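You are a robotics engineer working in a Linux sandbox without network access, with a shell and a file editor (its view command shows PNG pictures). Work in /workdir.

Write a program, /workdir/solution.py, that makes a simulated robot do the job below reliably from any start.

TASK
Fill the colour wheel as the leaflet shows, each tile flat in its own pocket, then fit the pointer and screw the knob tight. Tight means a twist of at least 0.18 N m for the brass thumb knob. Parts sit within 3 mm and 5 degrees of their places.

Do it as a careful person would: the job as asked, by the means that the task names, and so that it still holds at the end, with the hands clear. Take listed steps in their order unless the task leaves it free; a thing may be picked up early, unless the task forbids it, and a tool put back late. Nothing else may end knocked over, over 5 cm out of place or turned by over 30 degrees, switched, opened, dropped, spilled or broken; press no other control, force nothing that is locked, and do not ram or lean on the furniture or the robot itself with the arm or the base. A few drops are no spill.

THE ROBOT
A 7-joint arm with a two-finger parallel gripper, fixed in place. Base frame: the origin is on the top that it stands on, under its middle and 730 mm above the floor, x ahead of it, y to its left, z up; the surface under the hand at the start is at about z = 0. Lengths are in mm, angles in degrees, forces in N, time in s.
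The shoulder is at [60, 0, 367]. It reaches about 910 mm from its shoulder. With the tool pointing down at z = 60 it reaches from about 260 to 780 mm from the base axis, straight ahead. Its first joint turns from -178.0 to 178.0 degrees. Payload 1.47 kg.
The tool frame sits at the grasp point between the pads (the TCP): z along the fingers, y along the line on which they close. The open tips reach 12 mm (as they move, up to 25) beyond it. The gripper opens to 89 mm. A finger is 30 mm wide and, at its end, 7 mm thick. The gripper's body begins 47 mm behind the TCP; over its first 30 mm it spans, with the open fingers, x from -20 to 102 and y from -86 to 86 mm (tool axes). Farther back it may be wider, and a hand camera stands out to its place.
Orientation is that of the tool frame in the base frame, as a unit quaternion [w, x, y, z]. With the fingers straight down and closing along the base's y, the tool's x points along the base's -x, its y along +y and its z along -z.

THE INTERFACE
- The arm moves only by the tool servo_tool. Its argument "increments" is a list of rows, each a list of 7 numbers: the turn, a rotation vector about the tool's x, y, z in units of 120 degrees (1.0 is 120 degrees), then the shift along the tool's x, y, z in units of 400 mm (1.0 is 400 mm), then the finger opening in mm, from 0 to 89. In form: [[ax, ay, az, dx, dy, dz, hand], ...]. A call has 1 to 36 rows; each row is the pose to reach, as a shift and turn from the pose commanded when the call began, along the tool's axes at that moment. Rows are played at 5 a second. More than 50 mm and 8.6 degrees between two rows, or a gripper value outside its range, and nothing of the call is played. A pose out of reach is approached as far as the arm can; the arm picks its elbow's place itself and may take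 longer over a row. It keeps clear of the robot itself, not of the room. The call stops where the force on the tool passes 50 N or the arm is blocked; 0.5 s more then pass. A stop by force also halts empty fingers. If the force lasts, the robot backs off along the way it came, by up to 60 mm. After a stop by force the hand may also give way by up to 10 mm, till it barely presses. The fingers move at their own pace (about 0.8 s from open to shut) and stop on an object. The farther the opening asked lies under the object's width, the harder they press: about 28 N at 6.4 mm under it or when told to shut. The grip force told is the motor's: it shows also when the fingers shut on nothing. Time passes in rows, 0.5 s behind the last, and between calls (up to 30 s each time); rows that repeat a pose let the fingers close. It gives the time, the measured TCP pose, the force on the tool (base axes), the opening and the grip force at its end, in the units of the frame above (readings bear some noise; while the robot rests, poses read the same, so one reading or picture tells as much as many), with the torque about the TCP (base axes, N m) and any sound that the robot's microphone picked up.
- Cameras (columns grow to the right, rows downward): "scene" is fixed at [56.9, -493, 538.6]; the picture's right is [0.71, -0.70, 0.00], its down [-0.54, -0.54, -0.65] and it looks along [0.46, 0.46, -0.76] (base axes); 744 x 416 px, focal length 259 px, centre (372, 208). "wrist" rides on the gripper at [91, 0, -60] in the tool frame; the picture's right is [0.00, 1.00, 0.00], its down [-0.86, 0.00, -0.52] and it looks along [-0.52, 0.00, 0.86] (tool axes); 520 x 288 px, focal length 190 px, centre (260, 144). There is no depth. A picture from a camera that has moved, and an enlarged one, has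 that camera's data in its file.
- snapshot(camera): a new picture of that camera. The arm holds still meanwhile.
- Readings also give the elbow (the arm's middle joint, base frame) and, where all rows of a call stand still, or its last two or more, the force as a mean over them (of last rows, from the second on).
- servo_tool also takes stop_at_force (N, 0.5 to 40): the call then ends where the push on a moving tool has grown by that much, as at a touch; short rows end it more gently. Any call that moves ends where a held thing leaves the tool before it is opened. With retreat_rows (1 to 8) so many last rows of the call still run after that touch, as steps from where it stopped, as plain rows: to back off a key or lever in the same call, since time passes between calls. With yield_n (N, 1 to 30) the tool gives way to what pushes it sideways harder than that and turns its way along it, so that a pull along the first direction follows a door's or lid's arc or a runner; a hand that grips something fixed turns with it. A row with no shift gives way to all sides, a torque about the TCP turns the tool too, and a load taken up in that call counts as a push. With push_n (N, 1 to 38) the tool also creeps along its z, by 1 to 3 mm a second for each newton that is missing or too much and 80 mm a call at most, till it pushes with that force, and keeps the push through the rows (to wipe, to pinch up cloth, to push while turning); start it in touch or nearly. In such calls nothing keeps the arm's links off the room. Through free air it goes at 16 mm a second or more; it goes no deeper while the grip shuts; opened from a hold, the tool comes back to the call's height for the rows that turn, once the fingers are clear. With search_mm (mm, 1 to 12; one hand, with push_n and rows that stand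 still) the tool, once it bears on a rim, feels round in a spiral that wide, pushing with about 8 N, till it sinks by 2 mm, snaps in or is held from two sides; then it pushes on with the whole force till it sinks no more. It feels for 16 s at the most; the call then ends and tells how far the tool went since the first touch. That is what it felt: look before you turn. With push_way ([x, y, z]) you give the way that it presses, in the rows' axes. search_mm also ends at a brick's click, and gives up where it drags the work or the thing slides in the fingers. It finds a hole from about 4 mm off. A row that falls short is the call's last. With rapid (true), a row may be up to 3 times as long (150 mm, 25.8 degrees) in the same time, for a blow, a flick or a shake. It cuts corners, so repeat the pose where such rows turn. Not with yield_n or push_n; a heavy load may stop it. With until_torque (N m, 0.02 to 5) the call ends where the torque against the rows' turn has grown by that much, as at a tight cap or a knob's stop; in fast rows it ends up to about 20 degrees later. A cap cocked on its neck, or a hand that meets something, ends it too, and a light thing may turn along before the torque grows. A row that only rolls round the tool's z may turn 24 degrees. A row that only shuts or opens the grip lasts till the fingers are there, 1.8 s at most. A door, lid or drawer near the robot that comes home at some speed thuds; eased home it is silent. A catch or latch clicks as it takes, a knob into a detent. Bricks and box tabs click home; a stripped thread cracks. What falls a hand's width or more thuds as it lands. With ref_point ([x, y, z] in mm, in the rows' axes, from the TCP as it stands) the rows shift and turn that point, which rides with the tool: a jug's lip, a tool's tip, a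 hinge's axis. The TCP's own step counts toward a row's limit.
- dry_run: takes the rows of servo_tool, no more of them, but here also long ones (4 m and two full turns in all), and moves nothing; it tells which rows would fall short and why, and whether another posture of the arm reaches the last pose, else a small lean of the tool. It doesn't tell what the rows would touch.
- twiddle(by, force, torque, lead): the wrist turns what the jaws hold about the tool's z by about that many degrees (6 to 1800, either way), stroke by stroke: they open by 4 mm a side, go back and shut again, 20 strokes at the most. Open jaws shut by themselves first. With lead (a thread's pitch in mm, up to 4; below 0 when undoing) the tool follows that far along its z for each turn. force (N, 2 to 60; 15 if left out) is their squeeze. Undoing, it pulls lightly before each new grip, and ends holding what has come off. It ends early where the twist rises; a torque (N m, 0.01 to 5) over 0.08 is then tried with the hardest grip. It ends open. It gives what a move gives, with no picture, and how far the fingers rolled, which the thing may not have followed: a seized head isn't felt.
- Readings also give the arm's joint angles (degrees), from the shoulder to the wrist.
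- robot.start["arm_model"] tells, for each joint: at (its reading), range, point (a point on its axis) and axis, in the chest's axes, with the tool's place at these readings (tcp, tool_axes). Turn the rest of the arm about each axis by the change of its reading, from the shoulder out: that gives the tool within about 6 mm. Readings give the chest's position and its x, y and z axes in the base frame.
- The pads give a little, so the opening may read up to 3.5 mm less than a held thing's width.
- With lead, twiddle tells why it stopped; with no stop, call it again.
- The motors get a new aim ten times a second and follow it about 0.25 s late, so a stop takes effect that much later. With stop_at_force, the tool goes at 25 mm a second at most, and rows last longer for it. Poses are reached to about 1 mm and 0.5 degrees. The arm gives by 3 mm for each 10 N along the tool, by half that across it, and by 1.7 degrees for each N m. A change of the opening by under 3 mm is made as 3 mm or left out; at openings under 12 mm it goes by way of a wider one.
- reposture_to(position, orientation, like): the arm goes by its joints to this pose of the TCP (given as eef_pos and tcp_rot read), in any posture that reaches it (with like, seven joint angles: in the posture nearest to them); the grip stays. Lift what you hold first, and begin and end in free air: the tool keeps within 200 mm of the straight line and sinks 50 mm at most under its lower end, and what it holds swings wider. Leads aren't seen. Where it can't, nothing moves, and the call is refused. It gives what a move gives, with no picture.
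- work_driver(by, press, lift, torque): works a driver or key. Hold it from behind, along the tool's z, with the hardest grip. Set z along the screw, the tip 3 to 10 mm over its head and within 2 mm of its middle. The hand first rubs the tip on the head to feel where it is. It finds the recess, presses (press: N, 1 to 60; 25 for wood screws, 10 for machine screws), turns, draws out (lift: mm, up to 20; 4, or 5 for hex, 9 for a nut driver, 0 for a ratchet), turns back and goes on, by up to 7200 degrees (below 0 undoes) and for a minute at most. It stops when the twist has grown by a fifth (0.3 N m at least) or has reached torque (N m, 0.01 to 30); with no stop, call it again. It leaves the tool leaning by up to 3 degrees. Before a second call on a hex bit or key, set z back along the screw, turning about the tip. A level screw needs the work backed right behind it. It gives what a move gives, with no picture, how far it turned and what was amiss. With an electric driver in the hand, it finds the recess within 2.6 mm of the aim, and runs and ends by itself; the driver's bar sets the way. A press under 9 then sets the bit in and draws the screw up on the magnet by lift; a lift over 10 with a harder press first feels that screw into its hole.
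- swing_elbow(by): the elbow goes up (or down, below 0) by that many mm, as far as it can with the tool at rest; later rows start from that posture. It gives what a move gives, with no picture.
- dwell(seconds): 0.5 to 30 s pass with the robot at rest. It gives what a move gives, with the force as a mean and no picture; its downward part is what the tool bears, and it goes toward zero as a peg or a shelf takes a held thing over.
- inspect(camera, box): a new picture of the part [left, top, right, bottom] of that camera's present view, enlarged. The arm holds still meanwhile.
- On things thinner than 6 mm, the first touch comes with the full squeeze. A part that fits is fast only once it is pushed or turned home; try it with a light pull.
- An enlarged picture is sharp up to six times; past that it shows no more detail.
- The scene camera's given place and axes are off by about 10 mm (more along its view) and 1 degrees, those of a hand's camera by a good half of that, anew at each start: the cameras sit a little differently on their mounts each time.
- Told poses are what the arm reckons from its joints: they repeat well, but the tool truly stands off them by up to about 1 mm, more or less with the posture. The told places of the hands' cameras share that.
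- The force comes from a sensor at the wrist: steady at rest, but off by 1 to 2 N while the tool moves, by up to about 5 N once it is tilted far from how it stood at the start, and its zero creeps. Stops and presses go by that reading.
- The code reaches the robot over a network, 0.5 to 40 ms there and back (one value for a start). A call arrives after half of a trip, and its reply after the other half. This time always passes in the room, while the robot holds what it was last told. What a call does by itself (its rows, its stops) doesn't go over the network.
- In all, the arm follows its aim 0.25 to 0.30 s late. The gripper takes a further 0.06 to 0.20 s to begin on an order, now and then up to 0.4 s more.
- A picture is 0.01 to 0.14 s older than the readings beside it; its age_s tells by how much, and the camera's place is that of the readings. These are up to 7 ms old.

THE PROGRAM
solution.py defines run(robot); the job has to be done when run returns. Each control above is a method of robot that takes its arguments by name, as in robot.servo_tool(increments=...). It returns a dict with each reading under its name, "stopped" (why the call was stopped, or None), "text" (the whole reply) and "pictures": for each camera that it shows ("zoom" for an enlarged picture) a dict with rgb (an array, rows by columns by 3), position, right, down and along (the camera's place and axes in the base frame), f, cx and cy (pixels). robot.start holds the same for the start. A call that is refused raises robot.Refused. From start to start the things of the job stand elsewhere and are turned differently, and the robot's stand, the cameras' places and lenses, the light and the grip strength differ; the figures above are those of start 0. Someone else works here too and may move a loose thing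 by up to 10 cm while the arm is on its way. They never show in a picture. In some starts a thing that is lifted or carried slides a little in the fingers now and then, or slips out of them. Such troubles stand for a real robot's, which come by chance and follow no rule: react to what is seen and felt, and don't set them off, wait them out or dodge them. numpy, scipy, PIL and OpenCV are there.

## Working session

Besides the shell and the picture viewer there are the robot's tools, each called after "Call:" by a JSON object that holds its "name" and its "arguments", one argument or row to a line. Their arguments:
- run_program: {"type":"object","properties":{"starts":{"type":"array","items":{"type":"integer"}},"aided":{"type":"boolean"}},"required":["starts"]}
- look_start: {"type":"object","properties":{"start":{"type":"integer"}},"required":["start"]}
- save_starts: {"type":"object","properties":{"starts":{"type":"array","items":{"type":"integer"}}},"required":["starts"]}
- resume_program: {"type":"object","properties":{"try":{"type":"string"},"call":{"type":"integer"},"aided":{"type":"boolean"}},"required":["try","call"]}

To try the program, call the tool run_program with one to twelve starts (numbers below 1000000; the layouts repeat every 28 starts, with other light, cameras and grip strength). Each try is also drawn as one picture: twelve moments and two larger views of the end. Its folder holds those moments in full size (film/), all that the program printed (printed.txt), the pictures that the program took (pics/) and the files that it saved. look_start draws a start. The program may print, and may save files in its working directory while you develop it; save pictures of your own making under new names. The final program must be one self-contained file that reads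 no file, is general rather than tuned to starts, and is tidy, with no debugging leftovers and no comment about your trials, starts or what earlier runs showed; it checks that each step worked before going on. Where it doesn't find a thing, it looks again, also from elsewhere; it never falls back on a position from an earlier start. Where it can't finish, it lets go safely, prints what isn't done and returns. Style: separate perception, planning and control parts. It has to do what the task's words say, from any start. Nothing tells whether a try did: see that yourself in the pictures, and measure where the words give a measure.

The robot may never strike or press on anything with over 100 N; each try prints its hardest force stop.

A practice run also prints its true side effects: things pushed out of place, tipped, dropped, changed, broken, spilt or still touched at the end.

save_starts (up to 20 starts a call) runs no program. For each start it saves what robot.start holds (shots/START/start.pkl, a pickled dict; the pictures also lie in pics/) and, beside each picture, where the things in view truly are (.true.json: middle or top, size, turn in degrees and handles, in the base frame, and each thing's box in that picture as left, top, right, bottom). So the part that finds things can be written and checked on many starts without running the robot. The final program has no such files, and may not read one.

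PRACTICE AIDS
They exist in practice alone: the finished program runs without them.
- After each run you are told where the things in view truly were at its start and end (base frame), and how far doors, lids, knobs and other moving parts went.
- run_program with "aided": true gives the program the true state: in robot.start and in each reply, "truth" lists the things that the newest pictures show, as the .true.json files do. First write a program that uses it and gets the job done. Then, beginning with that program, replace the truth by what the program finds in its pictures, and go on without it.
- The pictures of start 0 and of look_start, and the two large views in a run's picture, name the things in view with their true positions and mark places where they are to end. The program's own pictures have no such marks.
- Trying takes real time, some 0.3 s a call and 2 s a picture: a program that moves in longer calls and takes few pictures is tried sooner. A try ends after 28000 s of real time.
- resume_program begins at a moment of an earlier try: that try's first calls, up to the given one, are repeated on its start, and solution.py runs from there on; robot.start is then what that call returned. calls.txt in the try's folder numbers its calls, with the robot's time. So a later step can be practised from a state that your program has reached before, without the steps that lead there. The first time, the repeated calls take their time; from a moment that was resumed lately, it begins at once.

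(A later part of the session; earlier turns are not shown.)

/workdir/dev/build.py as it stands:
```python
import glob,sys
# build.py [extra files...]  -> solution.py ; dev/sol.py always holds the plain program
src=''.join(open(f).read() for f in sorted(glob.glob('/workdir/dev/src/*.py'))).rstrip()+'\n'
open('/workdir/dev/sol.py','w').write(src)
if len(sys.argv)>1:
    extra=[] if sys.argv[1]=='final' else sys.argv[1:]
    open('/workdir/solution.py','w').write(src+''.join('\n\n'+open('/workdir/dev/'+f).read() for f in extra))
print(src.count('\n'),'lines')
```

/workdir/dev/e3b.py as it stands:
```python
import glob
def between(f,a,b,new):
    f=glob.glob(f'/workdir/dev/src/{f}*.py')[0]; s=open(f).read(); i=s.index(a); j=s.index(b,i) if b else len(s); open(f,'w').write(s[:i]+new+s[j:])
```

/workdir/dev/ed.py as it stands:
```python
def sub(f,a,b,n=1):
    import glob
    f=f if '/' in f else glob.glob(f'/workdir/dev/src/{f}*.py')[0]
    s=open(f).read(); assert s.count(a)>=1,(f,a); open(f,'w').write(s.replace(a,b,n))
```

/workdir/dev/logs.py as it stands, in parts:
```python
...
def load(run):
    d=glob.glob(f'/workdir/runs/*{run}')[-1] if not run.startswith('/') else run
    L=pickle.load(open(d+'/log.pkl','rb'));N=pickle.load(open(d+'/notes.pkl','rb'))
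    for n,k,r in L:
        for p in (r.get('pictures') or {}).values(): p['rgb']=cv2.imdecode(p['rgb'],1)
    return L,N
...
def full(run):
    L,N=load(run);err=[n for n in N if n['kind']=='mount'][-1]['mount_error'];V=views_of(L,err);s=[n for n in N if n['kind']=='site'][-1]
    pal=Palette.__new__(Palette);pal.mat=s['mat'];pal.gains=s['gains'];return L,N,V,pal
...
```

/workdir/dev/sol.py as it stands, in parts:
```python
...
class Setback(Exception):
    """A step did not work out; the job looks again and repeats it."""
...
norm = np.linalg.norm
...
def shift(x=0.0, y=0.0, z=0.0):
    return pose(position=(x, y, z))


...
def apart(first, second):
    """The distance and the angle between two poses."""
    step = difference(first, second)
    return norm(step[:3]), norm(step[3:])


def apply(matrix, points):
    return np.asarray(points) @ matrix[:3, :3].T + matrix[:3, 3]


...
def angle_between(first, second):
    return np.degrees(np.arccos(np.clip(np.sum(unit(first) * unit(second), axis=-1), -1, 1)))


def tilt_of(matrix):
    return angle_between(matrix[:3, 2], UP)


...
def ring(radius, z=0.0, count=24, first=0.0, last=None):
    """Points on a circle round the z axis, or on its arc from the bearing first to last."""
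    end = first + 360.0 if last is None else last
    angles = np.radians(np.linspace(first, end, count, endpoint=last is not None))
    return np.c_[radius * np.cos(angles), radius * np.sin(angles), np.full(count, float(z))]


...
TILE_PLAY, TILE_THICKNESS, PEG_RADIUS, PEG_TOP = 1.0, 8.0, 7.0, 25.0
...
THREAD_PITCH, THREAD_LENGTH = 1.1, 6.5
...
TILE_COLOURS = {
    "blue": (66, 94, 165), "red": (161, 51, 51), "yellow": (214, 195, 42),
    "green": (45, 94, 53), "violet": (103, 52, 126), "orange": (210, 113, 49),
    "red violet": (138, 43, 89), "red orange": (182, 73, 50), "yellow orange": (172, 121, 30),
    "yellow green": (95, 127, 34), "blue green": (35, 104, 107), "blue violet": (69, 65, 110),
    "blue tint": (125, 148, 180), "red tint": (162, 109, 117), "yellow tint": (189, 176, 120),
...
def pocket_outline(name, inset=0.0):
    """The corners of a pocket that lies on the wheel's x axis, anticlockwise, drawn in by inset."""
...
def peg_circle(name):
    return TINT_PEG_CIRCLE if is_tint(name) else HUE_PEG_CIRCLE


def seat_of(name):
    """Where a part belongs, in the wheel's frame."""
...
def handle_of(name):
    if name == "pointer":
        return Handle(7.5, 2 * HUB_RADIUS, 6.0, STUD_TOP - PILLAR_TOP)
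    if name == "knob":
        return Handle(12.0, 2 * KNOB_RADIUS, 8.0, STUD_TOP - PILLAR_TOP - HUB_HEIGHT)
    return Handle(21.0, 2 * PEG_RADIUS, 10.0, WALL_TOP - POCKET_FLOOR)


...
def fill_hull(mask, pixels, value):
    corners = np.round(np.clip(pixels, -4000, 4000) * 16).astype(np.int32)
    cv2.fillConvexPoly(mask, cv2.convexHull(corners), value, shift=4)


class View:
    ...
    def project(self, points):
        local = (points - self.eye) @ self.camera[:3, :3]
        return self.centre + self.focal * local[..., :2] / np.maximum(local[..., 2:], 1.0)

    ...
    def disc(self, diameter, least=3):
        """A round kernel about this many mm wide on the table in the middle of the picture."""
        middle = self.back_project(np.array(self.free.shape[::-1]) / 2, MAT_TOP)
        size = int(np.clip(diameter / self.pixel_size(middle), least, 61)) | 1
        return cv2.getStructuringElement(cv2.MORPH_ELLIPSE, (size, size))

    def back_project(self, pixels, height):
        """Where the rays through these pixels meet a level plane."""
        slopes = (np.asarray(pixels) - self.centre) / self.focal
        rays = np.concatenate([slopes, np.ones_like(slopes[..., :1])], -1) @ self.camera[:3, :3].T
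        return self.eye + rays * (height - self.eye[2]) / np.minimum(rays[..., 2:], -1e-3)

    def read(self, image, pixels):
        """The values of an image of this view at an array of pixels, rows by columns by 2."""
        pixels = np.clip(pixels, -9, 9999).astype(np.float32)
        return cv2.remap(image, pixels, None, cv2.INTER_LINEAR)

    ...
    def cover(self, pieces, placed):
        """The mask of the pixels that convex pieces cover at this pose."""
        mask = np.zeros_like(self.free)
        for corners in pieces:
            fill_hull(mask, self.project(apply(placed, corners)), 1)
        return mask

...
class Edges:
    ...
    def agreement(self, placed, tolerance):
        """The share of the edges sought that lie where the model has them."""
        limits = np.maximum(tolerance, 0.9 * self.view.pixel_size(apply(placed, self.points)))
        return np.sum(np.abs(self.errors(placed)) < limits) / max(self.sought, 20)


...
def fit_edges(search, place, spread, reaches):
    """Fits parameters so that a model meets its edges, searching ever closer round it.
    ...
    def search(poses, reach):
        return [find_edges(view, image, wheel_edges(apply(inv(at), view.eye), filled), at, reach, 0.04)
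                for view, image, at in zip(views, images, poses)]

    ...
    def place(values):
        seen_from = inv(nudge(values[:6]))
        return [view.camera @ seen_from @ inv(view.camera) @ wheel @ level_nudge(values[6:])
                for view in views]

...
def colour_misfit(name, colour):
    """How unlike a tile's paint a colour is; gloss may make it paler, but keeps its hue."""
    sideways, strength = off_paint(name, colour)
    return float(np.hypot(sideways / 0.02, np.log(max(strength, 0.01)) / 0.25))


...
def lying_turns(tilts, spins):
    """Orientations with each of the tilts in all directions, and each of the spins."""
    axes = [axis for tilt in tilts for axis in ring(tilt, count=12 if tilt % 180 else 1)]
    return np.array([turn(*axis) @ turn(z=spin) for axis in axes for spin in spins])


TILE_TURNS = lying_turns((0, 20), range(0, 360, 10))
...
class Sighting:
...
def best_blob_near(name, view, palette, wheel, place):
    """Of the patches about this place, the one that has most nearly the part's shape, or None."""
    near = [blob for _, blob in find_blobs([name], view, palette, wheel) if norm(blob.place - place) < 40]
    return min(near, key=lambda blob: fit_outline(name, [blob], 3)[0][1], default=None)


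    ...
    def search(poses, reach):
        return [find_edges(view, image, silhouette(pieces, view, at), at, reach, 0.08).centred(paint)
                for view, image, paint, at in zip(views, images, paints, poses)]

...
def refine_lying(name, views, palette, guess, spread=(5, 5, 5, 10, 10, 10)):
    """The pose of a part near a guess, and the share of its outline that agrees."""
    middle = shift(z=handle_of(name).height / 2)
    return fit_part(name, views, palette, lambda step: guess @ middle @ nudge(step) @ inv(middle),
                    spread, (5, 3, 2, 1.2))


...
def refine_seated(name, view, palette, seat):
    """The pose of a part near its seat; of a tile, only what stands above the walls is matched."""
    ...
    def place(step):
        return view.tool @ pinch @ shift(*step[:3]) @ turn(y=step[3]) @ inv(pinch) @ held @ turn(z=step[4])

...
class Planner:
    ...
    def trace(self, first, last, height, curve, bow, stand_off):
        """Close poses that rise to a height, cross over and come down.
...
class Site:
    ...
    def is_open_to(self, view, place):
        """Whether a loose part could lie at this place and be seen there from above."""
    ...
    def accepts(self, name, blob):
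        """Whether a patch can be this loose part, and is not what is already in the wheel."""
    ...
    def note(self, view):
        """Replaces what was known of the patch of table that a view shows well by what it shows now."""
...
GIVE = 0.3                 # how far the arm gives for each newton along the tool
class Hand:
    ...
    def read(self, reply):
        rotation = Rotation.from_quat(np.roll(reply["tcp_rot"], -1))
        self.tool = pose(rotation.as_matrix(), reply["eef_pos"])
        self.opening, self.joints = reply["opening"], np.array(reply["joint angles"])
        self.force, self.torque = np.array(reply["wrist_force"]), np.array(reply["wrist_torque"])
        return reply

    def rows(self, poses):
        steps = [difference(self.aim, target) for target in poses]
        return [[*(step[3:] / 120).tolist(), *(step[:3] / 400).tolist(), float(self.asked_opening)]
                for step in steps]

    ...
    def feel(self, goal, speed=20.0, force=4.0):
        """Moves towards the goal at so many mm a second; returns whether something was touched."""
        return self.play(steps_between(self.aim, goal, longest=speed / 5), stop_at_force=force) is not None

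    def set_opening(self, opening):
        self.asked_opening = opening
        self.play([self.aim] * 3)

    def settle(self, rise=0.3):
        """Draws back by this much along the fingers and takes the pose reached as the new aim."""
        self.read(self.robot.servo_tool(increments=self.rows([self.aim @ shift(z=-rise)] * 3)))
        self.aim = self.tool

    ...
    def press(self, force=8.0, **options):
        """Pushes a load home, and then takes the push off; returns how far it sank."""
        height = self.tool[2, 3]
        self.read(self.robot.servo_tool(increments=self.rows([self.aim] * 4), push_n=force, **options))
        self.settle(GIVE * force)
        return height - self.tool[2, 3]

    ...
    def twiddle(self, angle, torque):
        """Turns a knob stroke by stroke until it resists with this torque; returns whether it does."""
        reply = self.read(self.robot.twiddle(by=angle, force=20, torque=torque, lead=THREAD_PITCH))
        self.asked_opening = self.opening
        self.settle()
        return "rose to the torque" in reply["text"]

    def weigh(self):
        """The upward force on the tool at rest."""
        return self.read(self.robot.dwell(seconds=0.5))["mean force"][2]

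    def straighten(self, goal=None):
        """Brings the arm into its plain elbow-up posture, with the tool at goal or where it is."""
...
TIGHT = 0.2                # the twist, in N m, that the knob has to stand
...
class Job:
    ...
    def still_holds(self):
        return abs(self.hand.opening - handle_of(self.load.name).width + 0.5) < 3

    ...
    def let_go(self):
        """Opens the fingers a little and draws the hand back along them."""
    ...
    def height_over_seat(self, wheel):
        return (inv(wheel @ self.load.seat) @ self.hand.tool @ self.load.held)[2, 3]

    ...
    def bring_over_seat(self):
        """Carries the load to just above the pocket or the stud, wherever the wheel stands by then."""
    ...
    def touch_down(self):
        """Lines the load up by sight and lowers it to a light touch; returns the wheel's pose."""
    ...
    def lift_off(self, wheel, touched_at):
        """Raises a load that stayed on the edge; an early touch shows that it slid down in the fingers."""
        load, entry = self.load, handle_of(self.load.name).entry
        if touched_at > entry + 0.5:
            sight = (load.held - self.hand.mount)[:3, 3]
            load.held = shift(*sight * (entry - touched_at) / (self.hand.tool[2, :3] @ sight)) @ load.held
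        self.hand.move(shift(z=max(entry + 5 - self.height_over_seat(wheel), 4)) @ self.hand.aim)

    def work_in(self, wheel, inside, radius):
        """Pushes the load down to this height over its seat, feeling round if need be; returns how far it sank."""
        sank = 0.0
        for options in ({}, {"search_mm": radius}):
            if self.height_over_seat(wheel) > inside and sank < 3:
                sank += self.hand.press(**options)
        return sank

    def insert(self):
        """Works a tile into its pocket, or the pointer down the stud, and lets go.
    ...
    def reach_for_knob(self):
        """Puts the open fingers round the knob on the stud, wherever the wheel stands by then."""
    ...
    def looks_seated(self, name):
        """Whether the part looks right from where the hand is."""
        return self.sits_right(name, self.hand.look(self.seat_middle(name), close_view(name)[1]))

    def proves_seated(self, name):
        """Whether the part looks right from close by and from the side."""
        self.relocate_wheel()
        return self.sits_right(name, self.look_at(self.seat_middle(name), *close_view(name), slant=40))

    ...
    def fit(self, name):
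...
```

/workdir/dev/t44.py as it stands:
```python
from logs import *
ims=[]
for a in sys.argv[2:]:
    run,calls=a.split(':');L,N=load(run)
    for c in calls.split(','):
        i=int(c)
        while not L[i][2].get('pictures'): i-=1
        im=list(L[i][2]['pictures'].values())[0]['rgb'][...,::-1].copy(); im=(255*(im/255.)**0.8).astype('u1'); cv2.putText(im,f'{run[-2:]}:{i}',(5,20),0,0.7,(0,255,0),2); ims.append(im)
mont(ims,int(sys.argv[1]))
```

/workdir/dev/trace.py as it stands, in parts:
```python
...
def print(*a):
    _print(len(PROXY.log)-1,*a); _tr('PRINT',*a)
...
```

View /workdir/dev/a.png

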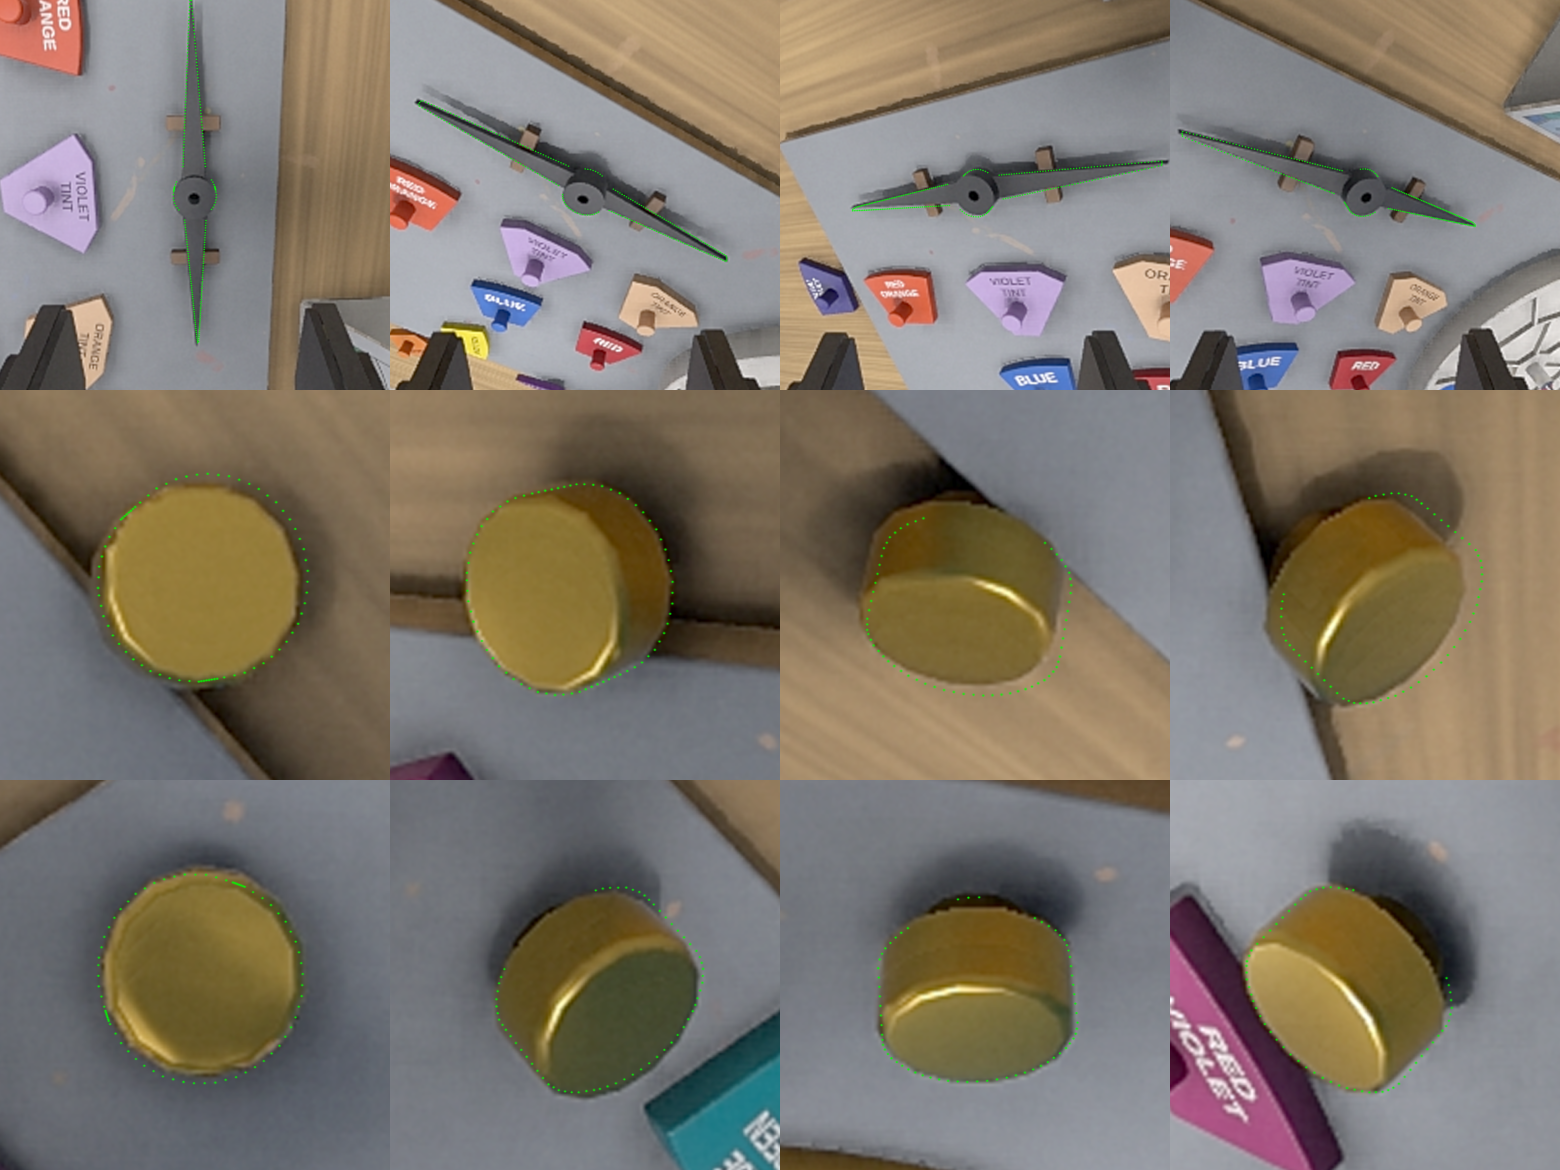

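```bash
cd /workdir/dev; cat > e51.py <<'EOF'
from ed import sub
from e3b import between
sub('36','''    """Fits the parameters of place, which gives a part's pose, to its outline in close views."""
    start = place(np.zeros(len(spread)))
''','''    """Fits the parameters of place, which gives a part's pose, to its outline in close views.

    Views from different postures disagree by about a millimetre, so each may shift the part a little.
    """
    count = len(spread)
    slack = [1.0 if len(views) > 1 else 0.01] * 3 * len(views)
    start = place(np.zeros(count))
''')
sub('36','''    values, shares = fit_edges(search, lambda step: [place(step)] * len(views), spread, reaches)
    return place(values), np.mean(shares)
''','''    def place_in_views(values):
        common = place(values[:count])
        return [shift(*offset) @ common for offset in values[count:].reshape(-1, 3)]

    values, shares = fit_edges(search, place_in_views, [*spread, *slack], reaches)
    return place(values[:count]), np.mean(shares)
''')
EOF
PYTHONPATH=. python e51.py; python build.py; cat > t48.py <<'EOF'
from logs import *
import time
for run in sys.argv[2:]:
    L,N,V,pal=full(run);d=glob.glob(f'/workdir/runs/*{run}')[-1]
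    cnt={int(l.split()[0]):int(re.search(r' (\d) \[',l).group(1)) for l in open(d+'/trace.txt') if ' measure ' in l}
    for n in N:
        if n['kind']=='measure' and re.search(sys.argv[1],n['name']):
            c=n['call'];idx=[i for i in sorted(V) if i<=c and L[i][0]=='inspect'][-cnt[c]:]
            t=time.time();p,s=refine_lying(n['name'],[V[i] for i in idx],pal,n['pose'])
            print(run[-7:],c,n['name'],cnt[c],'z %.1f>%.1f tilt %.1f>%.1f share %.2f>%.2f  d %.1f  %.1fs'%(n['pose'][2,3],p[2,3],tilt_of(n['pose']),tilt_of(p),n['share'],s,norm(p[:2,3]-n['pose'][:2,3]),time.time()-t))
EOF
python t48.py 'knob|pointer' 024_start1 024_start24 024_start12 024_start29 024_start3 024_start6; grep mount ../runs/024*/trace.txt
```

```text
1968 lines
_start1 36 pointer 2 z 20.1>21.7 tilt 1.4>6.0 share 0.61>0.67  d 0.7  0.1s
_start1 38 pointer 3 z 20.3>21.0 tilt 11.2>6.1 share 0.57>0.64  d 0.6  0.2s
_start1 40 pointer 4 z 20.7>20.2 tilt 0.3>0.5 share 0.53>0.61  d 0.6  0.2s
_start1 44 pointer 2 z 17.8>20.5 tilt 0.9>0.6 share 0.71>0.71  d 1.0  0.1s
_start1 46 pointer 3 z 18.1>19.0 tilt 1.4>0.2 share 0.70>0.72  d 0.9  0.2s
_start1 48 pointer 4 z 18.1>18.9 tilt 3.0>3.3 share 0.53>0.68  d 0.7  0.3s
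_start1 52 pointer 2 z 22.6>22.3 tilt 6.2>9.8 share 0.61>0.62  d 0.9  0.1s
_start1 54 pointer 3 z 18.5>19.8 tilt 0.9>1.9 share 0.63>0.71  d 0.8  0.2s
_start1 56 pointer 4 z 18.6>19.6 tilt 0.2>1.8 share 0.62>0.69  d 0.3  0.2s
_start1 83 knob 4 z 3.8>2.7 tilt 22.2>20.6 share 0.48>0.82  d 0.5  0.3s
_start1 94 knob 4 z 3.2>2.1 tilt 21.7>19.4 share 0.60>0.82  d 0.3  0.3s
_start1 115 knob 4 z 12.2>11.3 tilt 6.1>2.4 share 0.65>1.00  d 1.4  0.3s
_start1 140 knob 4 z 11.7>11.7 tilt 4.6>1.3 share 0.65>0.97  d 1.2  0.3s
start24 29 pointer 2 z 21.4>23.1 tilt 0.9>1.7 share 0.82>0.85  d 0.1  0.1s
start24 32 pointer 3 z 18.2>21.1 tilt 5.0>1.0 share 0.70>0.86  d 0.9  0.1s
start24 34 pointer 4 z 18.2>21.0 tilt 1.1>0.5 share 0.76>0.88  d 0.8  0.2s
start24 63 knob 4 z 0.6>0.5 tilt 12.1>11.4 share 0.48>0.49  d 0.4  0.3s
start24 72 knob 4 z 13.9>13.0 tilt 97.3>93.2 share 0.66>0.81  d 0.5  0.3s
start24 95 knob 4 z 11.8>10.9 tilt 2.9>1.4 share 0.90>0.96  d 0.6  0.3s
start24 109 knob 4 z 11.5>11.1 tilt 1.3>0.9 share 0.73>0.97  d 0.3  0.3s
start12 35 pointer 2 z 19.9>21.5 tilt 0.8>1.8 share 0.76>0.77  d 0.9  0.1s
start12 37 pointer 3 z 17.9>20.2 tilt 3.4>0.7 share 0.73>0.81  d 0.8  0.2s
start12 39 pointer 4 z 18.2>20.1 tilt 1.1>0.4 share 0.74>0.85  d 0.7  0.2s
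start12 66 knob 4 z 7.2>7.2 tilt 55.4>57.5 share 0.76>0.83  d 0.4  0.3s
start12 88 knob 4 z 17.7>17.4 tilt 47.4>49.1 share 0.82>0.94  d 0.3  0.3s
start12 110 knob 4 z 11.4>10.8 tilt 1.1>1.3 share 0.97>1.00  d 0.6  0.3s
start29 38 pointer 2 z 19.2>21.8 tilt 5.5>4.7 share 0.74>0.76  d 0.8  0.1s
start29 40 pointer 3 z 19.0>20.8 tilt 4.5>3.4 share 0.70>0.72  d 0.9  0.2s
start29 42 pointer 4 z 19.0>20.3 tilt 3.8>2.2 share 0.65>0.67  d 0.5  0.2s
start29 66 knob 4 z 2.3>2.3 tilt 18.3>20.1 share 0.85>0.93  d 0.5  0.3s
start29 88 knob 4 z 11.6>11.2 tilt 1.7>2.0 share 0.94>0.95  d 0.4  0.3s
_start3 39 pointer 2 z 18.4>20.4 tilt 0.8>1.1 share 0.69>0.69  d 0.9  0.1s
_start3 41 pointer 3 z 18.1>18.7 tilt 0.5>0.8 share 0.70>0.70  d 0.1  0.2s
_start3 44 pointer 4 z 18.1>18.8 tilt 4.8>2.6 share 0.67>0.67  d 0.2  0.2s
_start3 74 knob 4 z 2.0>1.6 tilt 17.5>20.1 share 0.88>0.91  d 0.7  0.2s
_start3 95 knob 4 z 11.3>10.9 tilt 0.2>0.7 share 0.95>0.97  d 0.4  0.2s
_start6 28 pointer 2 z 16.2>18.8 tilt 4.3>1.9 share 0.54>0.58  d 1.9  0.1s
_start6 31 pointer 3 z 18.7>19.4 tilt 1.5>0.3 share 0.63>0.68  d 0.2  0.2s
_start6 33 pointer 4 z 19.2>19.7 tilt 2.4>0.4 share 0.71>0.75  d 0.4  0.2s
_start6 58 knob 4 z 12.0>11.6 tilt 0.8>0.6 share 0.95>0.96  d 0.2  0.3s
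../runs/024_start1/trace.txt:14 t19 mount [-0.17  4.09 -6.7  -0.35  1.32 -0.48] [0.97 0.95 0.96 0.96 0.95]
../runs/024_start12/trace.txt:15 t21 mount [-2.23 -3.43  1.74 -0.36 -0.53  0.2 ] [0.97 0.99 0.97 0.98 0.95]
../runs/024_start24/trace.txt:15 t21 mount [ 0.39 -3.38  3.62 -0.42 -0.21 -0.07] [0.98 0.99 0.97 0.97]
../runs/024_start29/trace.txt:14 t20 mount [-2.17 -3.37 -4.92 -0.33 -0.05 -0.19] [0.96 0.98 0.97 0.95 0.94]
../runs/024_start3/trace.txt:14 t20 mount [-2.6   2.01 -7.41  0.01 -0.7  -0.44] [0.14 1.   0.96 0.96 0.94]
../runs/024_start3/trace.txt:25 t36 mount [-2.17  1.48 -7.73 -0.08 -0.75 -0.35] [0.93 0.95 0.96 0.95 0.94]
../runs/024_start6/trace.txt:16 t22 mount [ 0.64 -0.12 -6.18  0.63  0.18  0.15] [0.96 0.99 0.96 0.96 0.91]
```

```bash
cd /workdir/dev; cat > e52.py <<'EOF'
from ed import sub
from e3b import between
between('50','    def press(','    def twiddle(','''    def press(self, radius, force=6.0):
        """Pushes a load down, feeling round on a circle of this radius; returns how far it sank."""
        height = self.tool[2, 3]
        circle = [self.aim @ shift(*point) for point in ring(radius, count=int(8 * radius) + 2, last=360)]
        self.read(self.robot.servo_tool(increments=self.rows([self.aim, *circle, self.aim]), push_n=force))
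        self.settle(GIVE * force)
        return height - self.tool[2, 3]

''')
between('60','    def work_in(','    def reach_for_knob(','''    def insert(self):
        """Works a tile into its pocket, or the pointer or the knob on to the stud.

        A part that sinks only a little under a push has slid in the fingers. A tile that will not
        go in is left on the wall, where it either drops in or is taken anew.
        """
        name = self.load.name
        inside = handle_of(name).entry - 3.5
        self.bring_over_seat()
        for tries_left in (2, 1, 0):
            wheel = self.touch_down()
            touched_at = height = self.height_over_seat(wheel)
            for radius in (0.0, 0.8, 1.6, 2.4):
                if height > inside and (sank := self.hand.press(radius)) > 1.8:
                    height -= sank
            if height <= inside or (name in TILE_COLOURS and height < 9 and not tries_left):
                return
            self.lift_off(wheel, touched_at)
        self.load.seat = None
        raise Setback(f"the {name} does not go in")

    def start_thread(self):
        """Gives the knob its first turns, until a light pull shows that the thread holds it."""
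        hand = self.hand
        for _ in range(3):
            hand.twiddle(180, TIGHT)
            hand.set_opening(0.0)
            at_rest = hand.aim
            if not self.still_holds():
                raise Setback("the knob came off the stud")
            if hand.feel(shift(z=4) @ at_rest, speed=3.0):
                return
            hand.feel(shift(z=-1.5) @ at_rest, speed=3.0, force=3.0)
        self.load.seat = None
        raise Setback("the knob does not take the thread")

''')
sub('60','''        if name == "knob":
            self.start_thread()
        else:
            self.insert()
            if not (self.looks_seated(name) or self.proves_seated(name)):
                raise Setback(f"the {name} does not sit right")
''','''        self.insert()
        if name == "knob":
            self.start_thread()
        self.let_go()
        if not (name == "knob" or self.looks_seated(name) or self.proves_seated(name)):
            raise Setback(f"the {name} does not sit right")
''')
sub('60','WRIST_SWING = 160.0        # how far the last joint is turned either way\n','WIND_UP = 80.0             # how far the wrist is turned back before it screws the knob down\n')
sub('60','WRIST_SWING / 2','WIND_UP')
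sub('60','''        distance, angle = apart(wheel @ seat_of(name), part)
        return share > 0.6 and distance < 2.2 and angle < 3.5''','''        distance, angle = apart(wheel @ seat_of(name), part)
        return share > least_agreement(name) and distance < 2.2 and (name == "knob" or angle < 3.5)''')
sub('60','''        if share < 0.6:
            raise Setback(f"the outline''','''        if share < least_agreement(name):
            raise Setback(f"the outline''')
sub('60','''if tilt_of(part) < (6 if name == "knob" else 3) else part''','''if tilt_of(part) < (3 if name in TILE_COLOURS else 7) else part''')
sub('60','''        if share < 0.55:
            raise Setback(f"the {name} is no longer''','''        if share < least_agreement(name):
            raise Setback(f"the {name} is no longer''')
sub('60','''seat[2, 3]) if share > 0.6 else None''','''seat[2, 3]) if share > least_agreement("pointer") else None''')
sub('36','''def silhouette(''','''def least_agreement(name):
    """The share of its outline at which a part counts as seen; the pointer's shadow blurs much of it."""
    return 0.45 if name == "pointer" else 0.6


def silhouette(''')
sub('20','THREAD_PITCH, THREAD_LENGTH = 1.1, 6.5','THREAD_PITCH = 1.1')
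between('50','    def weigh(','    def straighten(','')
EOF
PYTHONPATH=. python e52.py; python build.py; grep -n "THREAD_LENGTH\|weigh()\|\.roll(\|WRIST_SW" sol.py; sed -i "/^_wrap('weigh'/d; s/^_wrap('press'.*/_wrap('press',lambda r,s,*a,**k:_tr(' press',a[0],float(r)),Hand)/" trace.py
python t44.py 3 022_start40:296,298,300,302,319,321,022_start52:306 2>/dev/null; python t44.py 3 022_start40:296,298,300,302,319,321 022_start52:306,308,310,312,322,324; grep -A8 "held thing" ../runs/022_start40/trace.txt ../runs/022_start52/trace.txt | cut -c1-200
```

```text
1948 lines
114:    return sample_edges(corners, np.roll(corners, -1, axis=0), spacing)
504:        score = sum(np.roll(likeness[:, dot], dot * len(spins) // 3) for dot in range(3))
505:        score = sum(np.roll(score, offset) * (5 - abs(offset)) for offset in range(-4, 5)) / 25
1339:        rotation = Rotation.from_quat(np.roll(reply["tcp_rot"], -1))
1414:                orientation=np.roll(Rotation.from_matrix(goal[:3, :3]).as_quat(), 1).tolist()))
../runs/022_start40/trace.txt:290 t568 PRINT setback: a move ended early: stopped in row 7: the held thing left the tool; the commanded pose is now the measured one
../runs/022_start40/trace.txt-294 t572  let go
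../runs/022_start40/trace.txt-300 t580 measure blue violet 2 [306.25 648.74  28.11] yaw -158.20 tilt 33.13 0.89
../runs/022_start40/trace.txt-300 t580  grip blue violet pitch 0.00 [ 70. 681.  58.  41. -25. -21.] [ 62. 336.  70.   1.  -0.  -0.]
../runs/022_start40/trace.txt-302 t588  pre [-0.24  1.34 -0.07  0.34  0.04 -0.39] 0.99
../runs/022_start40/trace.txt-304 t592 PRINT setback: the fingers shut to 0.0 mm on the blue violet
../runs/022_start40/trace.txt-308 t597  let go
../runs/022_start40/trace.txt-315 t607 measure blue violet 2 [306.15 647.76  29.14] yaw -157.80 tilt 34.54 0.83
../runs/022_start40/trace.txt-317 t613 measure blue violet 3 [306.07 647.81  29.38] yaw -157.70 tilt 33.82 0.74
--
../runs/022_start52/trace.txt:300 t595 PRINT setback: a move ended early: stopped in row 11: the held thing left the tool; the commanded pose is now the measured one
../runs/022_start52/trace.txt-304 t599  let go
../runs/022_start52/trace.txt-310 t608 measure blue violet 2 [279.12 600.66  28.72] yaw -144.61 tilt 33.12 0.97
../runs/022_start52/trace.txt-310 t608  grip blue violet pitch 15.00 [ 71. 624.  62.  39. -31. -14.] [ 62. 335.  73.  -8.   2.  15.]
../runs/022_start52/trace.txt-312 t611  pre [-0.17  0.72 -0.28  0.21  0.08  0.13] 0.96
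../runs/022_start52/trace.txt-314 t615 PRINT setback: the fingers shut to 0.0 mm on the blue violet
../runs/022_start52/trace.txt-318 t620  let go
../runs/022_start52/trace.txt-324 t629 measure blue violet 2 [279.3  600.82  29.37] yaw -144.28 tilt 33.75 0.88
../runs/022_start52/trace.txt-324 t629  grip blue violet pitch 15.00 [ 71. 624.  63.  -8. -19. -11.] [ 61. 334.  73. -58.  13.   8.]
```

View /workdir/dev/a.png

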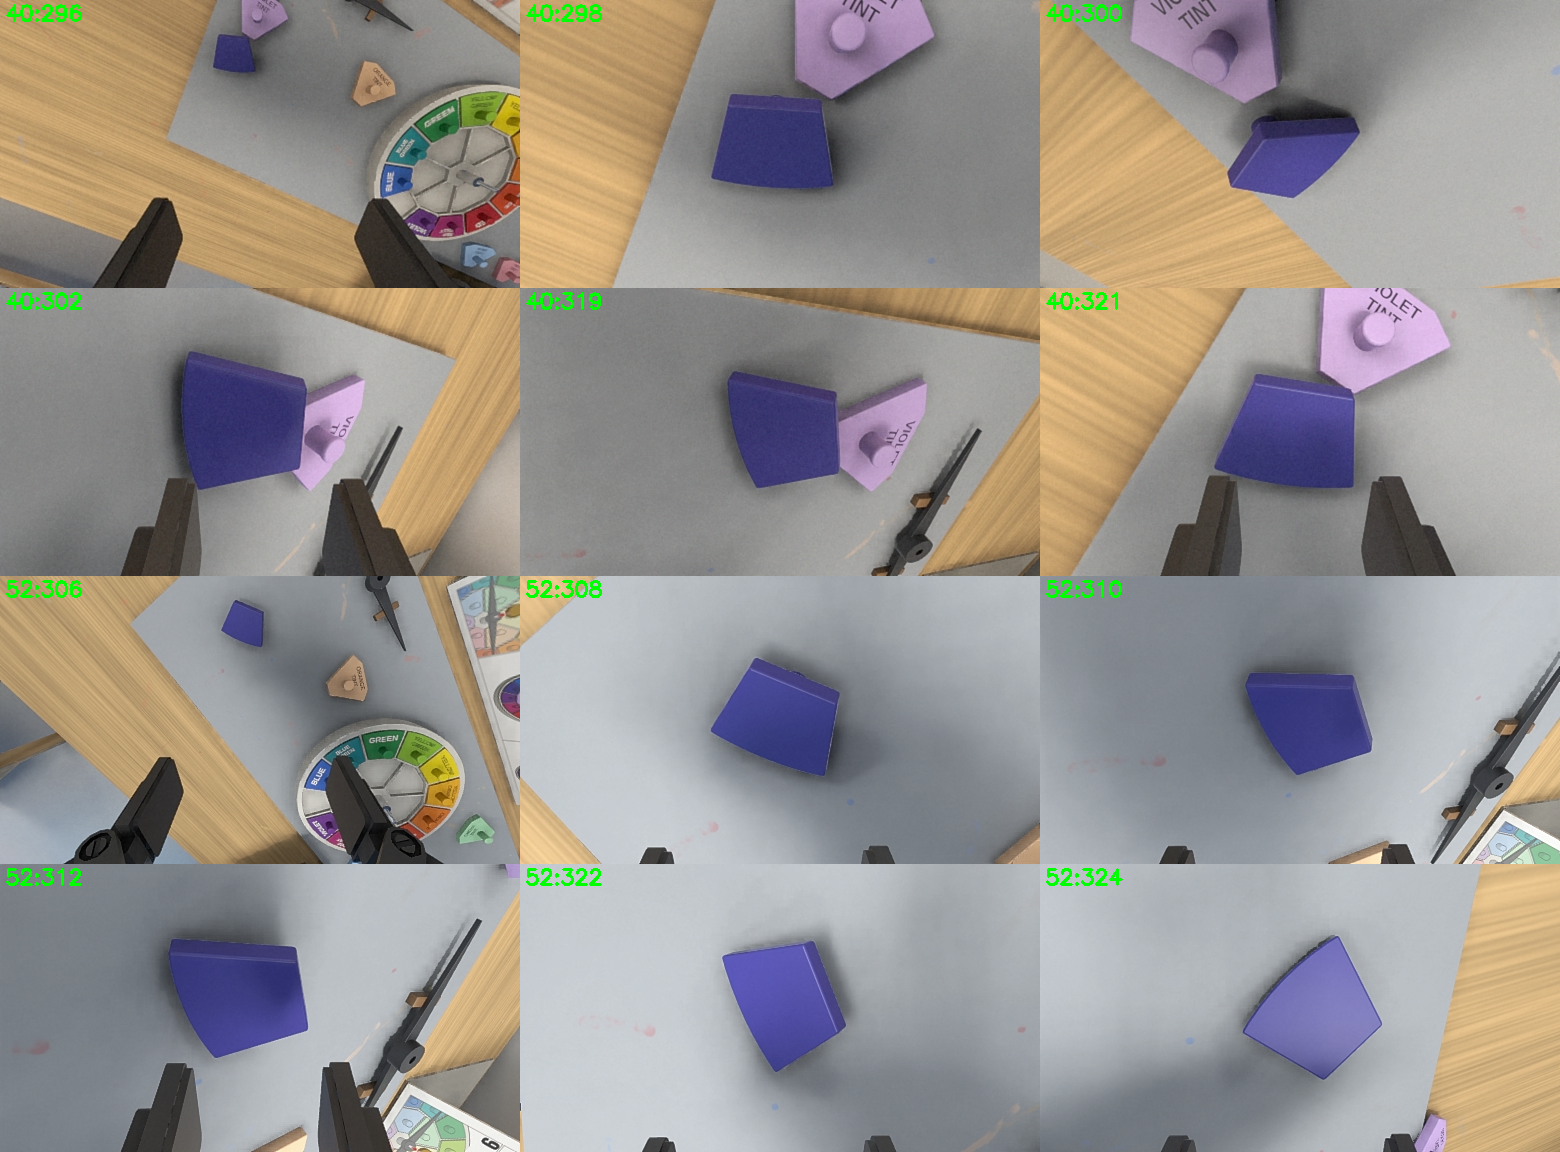

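```bash
cd /workdir/dev; cat > e53.py <<'EOF'
from ed import sub
sub('60','''        inside = handle_of(name).entry - 3.5
''','''        inside = 8.5 if name == "knob" else 2.5
''')
sub('60','(name in TILE_COLOURS and height < 9 and not tries_left)','(height < 9 and not tries_left)')
sub('34','''

def find_blobs(''','''
    def lettering(self):
        """The share of the patch that is fine print, which only a tile's upper face has."""
        view = self.view
        grey = view.rgb.mean(axis=2).astype(np.uint8)
        plain = cv2.medianBlur(grey, len(view.disc(8))).astype(float)
        inside = np.zeros_like(grey)
        fill_hull(inside, self.outline, 1)
        inside = cv2.erode(inside & view.free, view.disc(6))
        return np.sum(inside * (np.abs(grey - plain) > 6 + 0.15 * plain)) / max(inside.sum(), 1)


def find_blobs(''')
EOF
PYTHONPATH=. python e53.py; python build.py; cat > t49.py <<'EOF'
from logs import *
import collections
R=collections.defaultdict(list)
for run in sys.argv[1:]:
    L,N,V,pal=full(run);d=glob.glob(f'/workdir/runs/*{run}')[-1];wheel=[n for n in N if n['kind']=='mount'][-1]['wheel']
    for n in N:
        if n['kind']=='measure' and n['name'] in TILE_COLOURS:
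            c=n['call'];idx=[i for i in sorted(V) if i<=c and L[i][0]=='inspect'][-2:]
            for i in idx:
                b=best_blob_near(n['name'],V[i],pal,wheel,n['pose'][:3,3])
                if b: R[n['name']+(' TOP' if tilt_of(n['pose'])>28 else '')].append(b.lettering())
for k,v in R.items(): print(k,len(v),np.round(np.percentile(v,[0,10,50,100]),3).tolist())
EOF
time python t49.py 022_start28 022_start29 022_start31 022_start34 022_start36 022_start40 022_start48 022_start52
```

```text
1958 lines
blue 16 [0.083, 0.108, 0.117, 0.129]
red 20 [0.095, 0.114, 0.12, 0.127]
yellow 26 [0.036, 0.051, 0.059, 0.077]
green 22 [0.093, 0.15, 0.159, 0.173]
violet 30 [0.103, 0.112, 0.132, 0.159]
orange 20 [0.05, 0.055, 0.064, 0.092]
red violet 20 [0.095, 0.101, 0.114, 0.133]
red orange 18 [0.076, 0.097, 0.115, 0.136]
yellow orange 24 [0.072, 0.081, 0.096, 0.111]
yellow green 18 [0.064, 0.076, 0.088, 0.108]
blue green 20 [0.077, 0.115, 0.129, 0.141]
blue violet 30 [0.081, 0.125, 0.142, 0.186]
blue tint 18 [0.041, 0.049, 0.057, 0.068]
red tint 24 [0.027, 0.041, 0.049, 0.06]
yellow tint 18 [0.029, 0.052, 0.07, 0.084]
green tint 14 [0.037, 0.048, 0.059, 0.081]
violet tint 18 [0.032, 0.042, 0.056, 0.075]
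orange tint 14 [0.058, 0.06, 0.07, 0.081]
blue green TOP 2 [0.109, 0.11, 0.112, 0.115]
blue violet TOP 56 [0.0, 0.0, 0.009, 0.034]
real	0m41.429s
user	0m39.515s
sys	0m2.233s
```

```bash
cd /workdir/dev; cat > e54.py <<'EOF'
from ed import sub
from e3b import between
between('34','''
    def lettering(self):''','''

def find_blobs(''','')
sub('34','''TILE_TURNS = lying_turns((0, 20), range(0, 360, 10))
POINTER_TURNS = lying_turns((0,), range(0, 180, 6))
KNOB_TURNS = lying_turns((0, 20, 40, 60, 90, 180), (0,))


def fit_outline(name, blobs, count):
    """Poses at which a part fills the outlines of its patches, each with its misfit in mm."""
    turns, tilt_spread = {"pointer": (POINTER_TURNS, 3), "knob": (KNOB_TURNS, 90)}.get(name, (TILE_TURNS, 15))
''','''# The ways that parts may lie, each with how far its tilt may stray from level.
UPRIGHT_TILE = lying_turns((0, 20), range(0, 360, 10)), 15
TOPPLED_TILE = lying_turns((55, 90, 125, 147, 180), range(0, 360, 15)), 120
LYING = {"pointer": (lying_turns((0,), range(0, 180, 6)), 3), "knob": (lying_turns((0, 20, 40, 60, 90, 180), (0,)), 90)}


def fit_outline(name, blobs, count, toppled=False):
    """Poses at which a part fills the outlines of its patches, each with its misfit in mm."""
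    turns, tilt_spread = LYING.get(name, TOPPLED_TILE if toppled else UPRIGHT_TILE)
''')
sub('34','''def sight_parts(names, view, palette, wheel, accepts):
    """The sightings of these parts in a view, among the patches that the given function accepts."""
''','''def best_outline(name, blob, dropped):
    """The pose and the misfit that suit a patch best; a tile that was dropped may have toppled."""
    fits = fit_outline(name, [blob], 3)
    if dropped and name in TILE_COLOURS:
        fits += fit_outline(name, [blob], 4, toppled=True)
    return min(fits, key=lambda fit: fit[1])


def sight_parts(names, view, palette, wheel, accepts, dropped):
    """The sightings of these parts in a view, among the patches that the given function accepts."""
''')
sub('34','placed, misfit = fit_outline(name, [blob], 3)[0]','placed, misfit = best_outline(name, blob, name in dropped)')
sub('34','''def best_blob_near(name, view, palette, wheel, place):''','''def best_blob_near(name, view, palette, wheel, place, dropped):''')
sub('34','fit_outline(name, [blob], 3)[0][1], default','best_outline(name, blob, dropped)[1], default')
sub('34','view.disc(3, least=5)), (1200, 6000)','view.disc(3, least=5)), (600, 7000)')
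sub('34','-15 < placed[2, 3] < 70','-15 < placed[2, 3] < 95')
between('36','def measure_part(','def refine_seated(','''def shows_wrong_face(name, view, placed):
    """Whether a view has fine print where a tile at this pose would show its plain back, or the reverse."""
    facing = angle_between(placed[:3, 2], view.eye - placed[:3, 3])
    if name not in TILE_COLOURS or 60 < facing < 120:
        return False
    face = pocket_outline(name, TILE_PLAY + 3) - (peg_circle(name), 0, -TILE_THICKNESS * (facing < 90))
    grey = view.rgb.mean(axis=2).astype(np.uint8)
    plain = cv2.medianBlur(grey, len(view.disc(8))).astype(float)
    marks = (np.abs(grey - plain) > 6 + 0.15 * plain)[view.cover([face], placed) & view.free > 0]
    return (marks.sum() > 0.012 * len(marks)) != (facing < 90)


def measure_part(name, blobs, palette):
    """The pose that best explains a part's patches in views from several sides, and its agreement."""
    views, guesses, fits = [blob.view for blob in blobs], [], []
    for toppled in (False, True) if name in TILE_COLOURS else (False,):
        for guess, _ in fit_outline(name, blobs, 50 if name == "knob" else 24 if toppled else 8, toppled):
            axes = slice(2 if name == "knob" else 0, 3)
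            if len(fits) < 6 * (1 + toppled) and all(np.abs(guess - other)[:3, axes].max() > 0.2 for other in guesses):
                guesses.append(guess)
                placed, share = refine_lying(name, views, palette, guess)
                fits.append((placed, share - 0.4 * np.mean([shows_wrong_face(name, view, placed) for view in views])))
        best = max(fits, key=lambda fit: fit[1] - tilt_of(fit[0]) / (1000 if name == "knob" else 5000))
        if best[1] > 0.8 and tilt_of(best[0]) < 25:
            break
    return best


''')
sub('45','self.fitted, self.sightings, self.pointer_rests = [], [], []','self.fitted, self.dropped, self.sightings, self.pointer_rests = [], [], [], []')
sub('45','self.wheel, self.accepts)','self.wheel, self.accepts, self.dropped)')
between('45','    def accepts(','    def note(','''    def accepts(self, name, blob):
        """Whether a patch can be this loose part, and is not a tile that is already in the wheel."""
        taken = [*self.fitted, "yellow"] if name == "knob" else self.fitted
        seats = [apply(self.wheel @ seat_of(other), (5, 0, TILE_THICKNESS)) for other in taken
                 if other in TILE_COLOURS and name != "pointer" and colour_misfit(other, blob.colour) < 6]
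        middle = blob.view.project(blob.place)
        return self.is_open_to(blob.view, blob.place) and all(
            norm(blob.view.back_project(middle, seat[2]) - seat) > 20 for seat in seats)

''')
sub('60','self.site.wheel, place)\n','self.site.wheel, place, name in self.site.dropped)\n')
sub('60','''        if self.load is not None:
            self.left_at =''','''        if self.load is not None:
            self.site.dropped.append(self.load.name)
            self.left_at =''')
EOF
PYTHONPATH=. python e54.py; python build.py; cat > t49.py <<'EOF'
from logs import *
import collections,time
for run in sys.argv[2:]:
    L,N,V,pal=full(run);d=glob.glob(f'/workdir/runs/*{run}')[-1];wheel=[n for n in N if n['kind']=='mount'][-1]['wheel']
    cnt={int(l.split()[0]):int(re.search(r' (\d) \[',l).group(1)) for l in open(d+'/trace.txt') if ' measure ' in l}
    out=[]
    for n in N:
        if n['kind']=='measure' and n['name'] in TILE_COLOURS and re.search(sys.argv[1],n['name']):
            c=n['call'];idx=[i for i in sorted(V) if i<=c and L[i][0]=='inspect'][-cnt[c]:]
            bl=[best_blob_near(n['name'],V[i],pal,wheel,n['pose'][:3,3],tilt_of(n['pose'])>28) for i in idx];bl=[b for b in bl if b]
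            if len(bl)<2: out.append('NOBLOB');continue
            t=time.time();p,s=measure_part(n['name'],bl,pal)
            if tilt_of(p)>25 or s<0.9 or apart(p,n['pose'])[1]>3: out.append('%d %s n%d z%.0f tilt %.0f>%.0f sh %.2f>%.2f %.1fs'%(c,n['name'],len(bl),p[2,3],tilt_of(n['pose']),tilt_of(p),n['share'],s,time.time()-t))
    print(run[-2:],'; '.join(out))
EOF
time python t49.py . 022_start28 022_start29 022_start31 022_start34 022_start36 022_start40 022_start48 022_start52
```

```text
1975 lines
28 132 violet n2 z-1 tilt 2>0 sh 0.84>0.87 0.2s; 134 violet n3 z-0 tilt 1>0 sh 0.79>0.90 0.5s; 209 red orange n2 z9 tilt 16>16 sh 0.89>0.89 0.2s; 311 blue violet n3 z-2 tilt 5>2 sh 0.75>0.97 0.6s; 375 red tint n3 z14 tilt 0>0 sh 0.77>0.90 0.3s; 377 red tint n4 z14 tilt 0>1 sh 0.73>0.88 0.4s
29 119 green n2 z14 tilt 11>7 sh 0.72>0.87 0.2s; 431 yellow tint n2 z15 tilt 6>6 sh 0.79>0.80 0.2s; 433 yellow tint n3 z13 tilt 0>0 sh 0.89>0.88 0.3s
31 274 blue green n2 z4 tilt 24>21 sh 0.75>0.97 0.4s; 278 blue green n4 z5 tilt 22>21 sh 0.79>0.89 0.4s
34 
36 282 blue green n2 z12 tilt 28>25 sh 0.86>1.00 1.3s
40 300 blue violet n2 z35 tilt 33>147 sh 0.89>0.97 1.3s; 315 blue violet n2 z34 tilt 35>147 sh 0.83>0.99 0.6s; 317 blue violet n3 z35 tilt 34>147 sh 0.74>0.98 1.3s; 319 blue violet n4 z35 tilt 34>147 sh 0.70>0.96 2.2s; 333 blue violet n2 z35 tilt 34>147 sh 0.84>0.95 1.3s; 336 blue violet n3 z35 tilt 33>147 sh 0.71>0.97 1.7s; 338 blue violet n4 z35 tilt 33>147 sh 0.68>0.97 1.7s; 352 blue violet n2 z35 tilt 33>147 sh 0.83>0.98 1.7s; 354 blue violet n3 z35 tilt 34>147 sh 0.77>0.97 2.6s; 356 blue violet n4 z35 tilt 33>147 sh 0.78>0.97 2.8s; 370 blue violet n2 z34 tilt 35>147 sh 0.71>0.99 0.9s; 372 blue violet n3 z35 tilt 33>147 sh 0.68>0.97 1.7s; 374 blue violet n4 z35 tilt 33>147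 sh 0.75>0.96 2.5s; 388 blue violet n2 z34 tilt 35>146 sh 0.96>0.99 0.7s; 402 blue violet n2 z34 tilt 35>147 sh 0.82>1.00 0.7s; 404 blue violet n3 z35 tilt 33>147 sh 0.63>0.99 1.3s; 406 blue violet n4 z35 tilt 33>147 sh 0.65>0.97 1.5s
48 363 blue violet n2 z3 tilt 11>12 sh 0.65>0.88 0.2s; 366 blue violet n3 z4 tilt 13>12 sh 0.62>0.85 0.5s; 368 blue violet n4 z4 tilt 13>12 sh 0.71>0.88 0.6s; 433 yellow tint n2 z13 tilt 1>1 sh 0.90>0.89 0.2s; 454 green tint n2 z14 tilt 8>8 sh 0.69>0.80 1.3s
52 72 yellow n2 z13 tilt 25>26 sh 0.95>0.98 1.3s; 310 blue violet n2 z35 tilt 33>147 sh 0.97>0.99 1.7s; 324 blue violet n2 z35 tilt 34>147 sh 0.88>1.00 0.5s; 339 blue violet n2 z35 tilt 35>147 sh 0.79>0.98 0.8s; 341 blue violet n3 z35 tilt 33>147 sh 0.76>0.98 1.6s; 343 blue violet n4 z35 tilt 33>147 sh 0.75>0.98 3.1s; 358 blue violet n2 z36 tilt 33>147 sh 0.92>0.98 1.2s; 373 blue violet n2 z35 tilt 34>147 sh 0.98>0.99 1.4s; 389 blue violet n2 z35 tilt 34>147 sh 0.99>1.00 1.1s; 403 blue violet n2 z35 tilt 33>147 sh 0.83>0.98 1.7s; 405 blue violet n3 z36 tilt 33>147 sh 0.83>0.97 2.1s; 408 blue violet n4 z36 tilt 33>147 sh 0.80>0.97 2.4s
real	2m18.170s
user	2m16.140s
sys	0m2.428s
```

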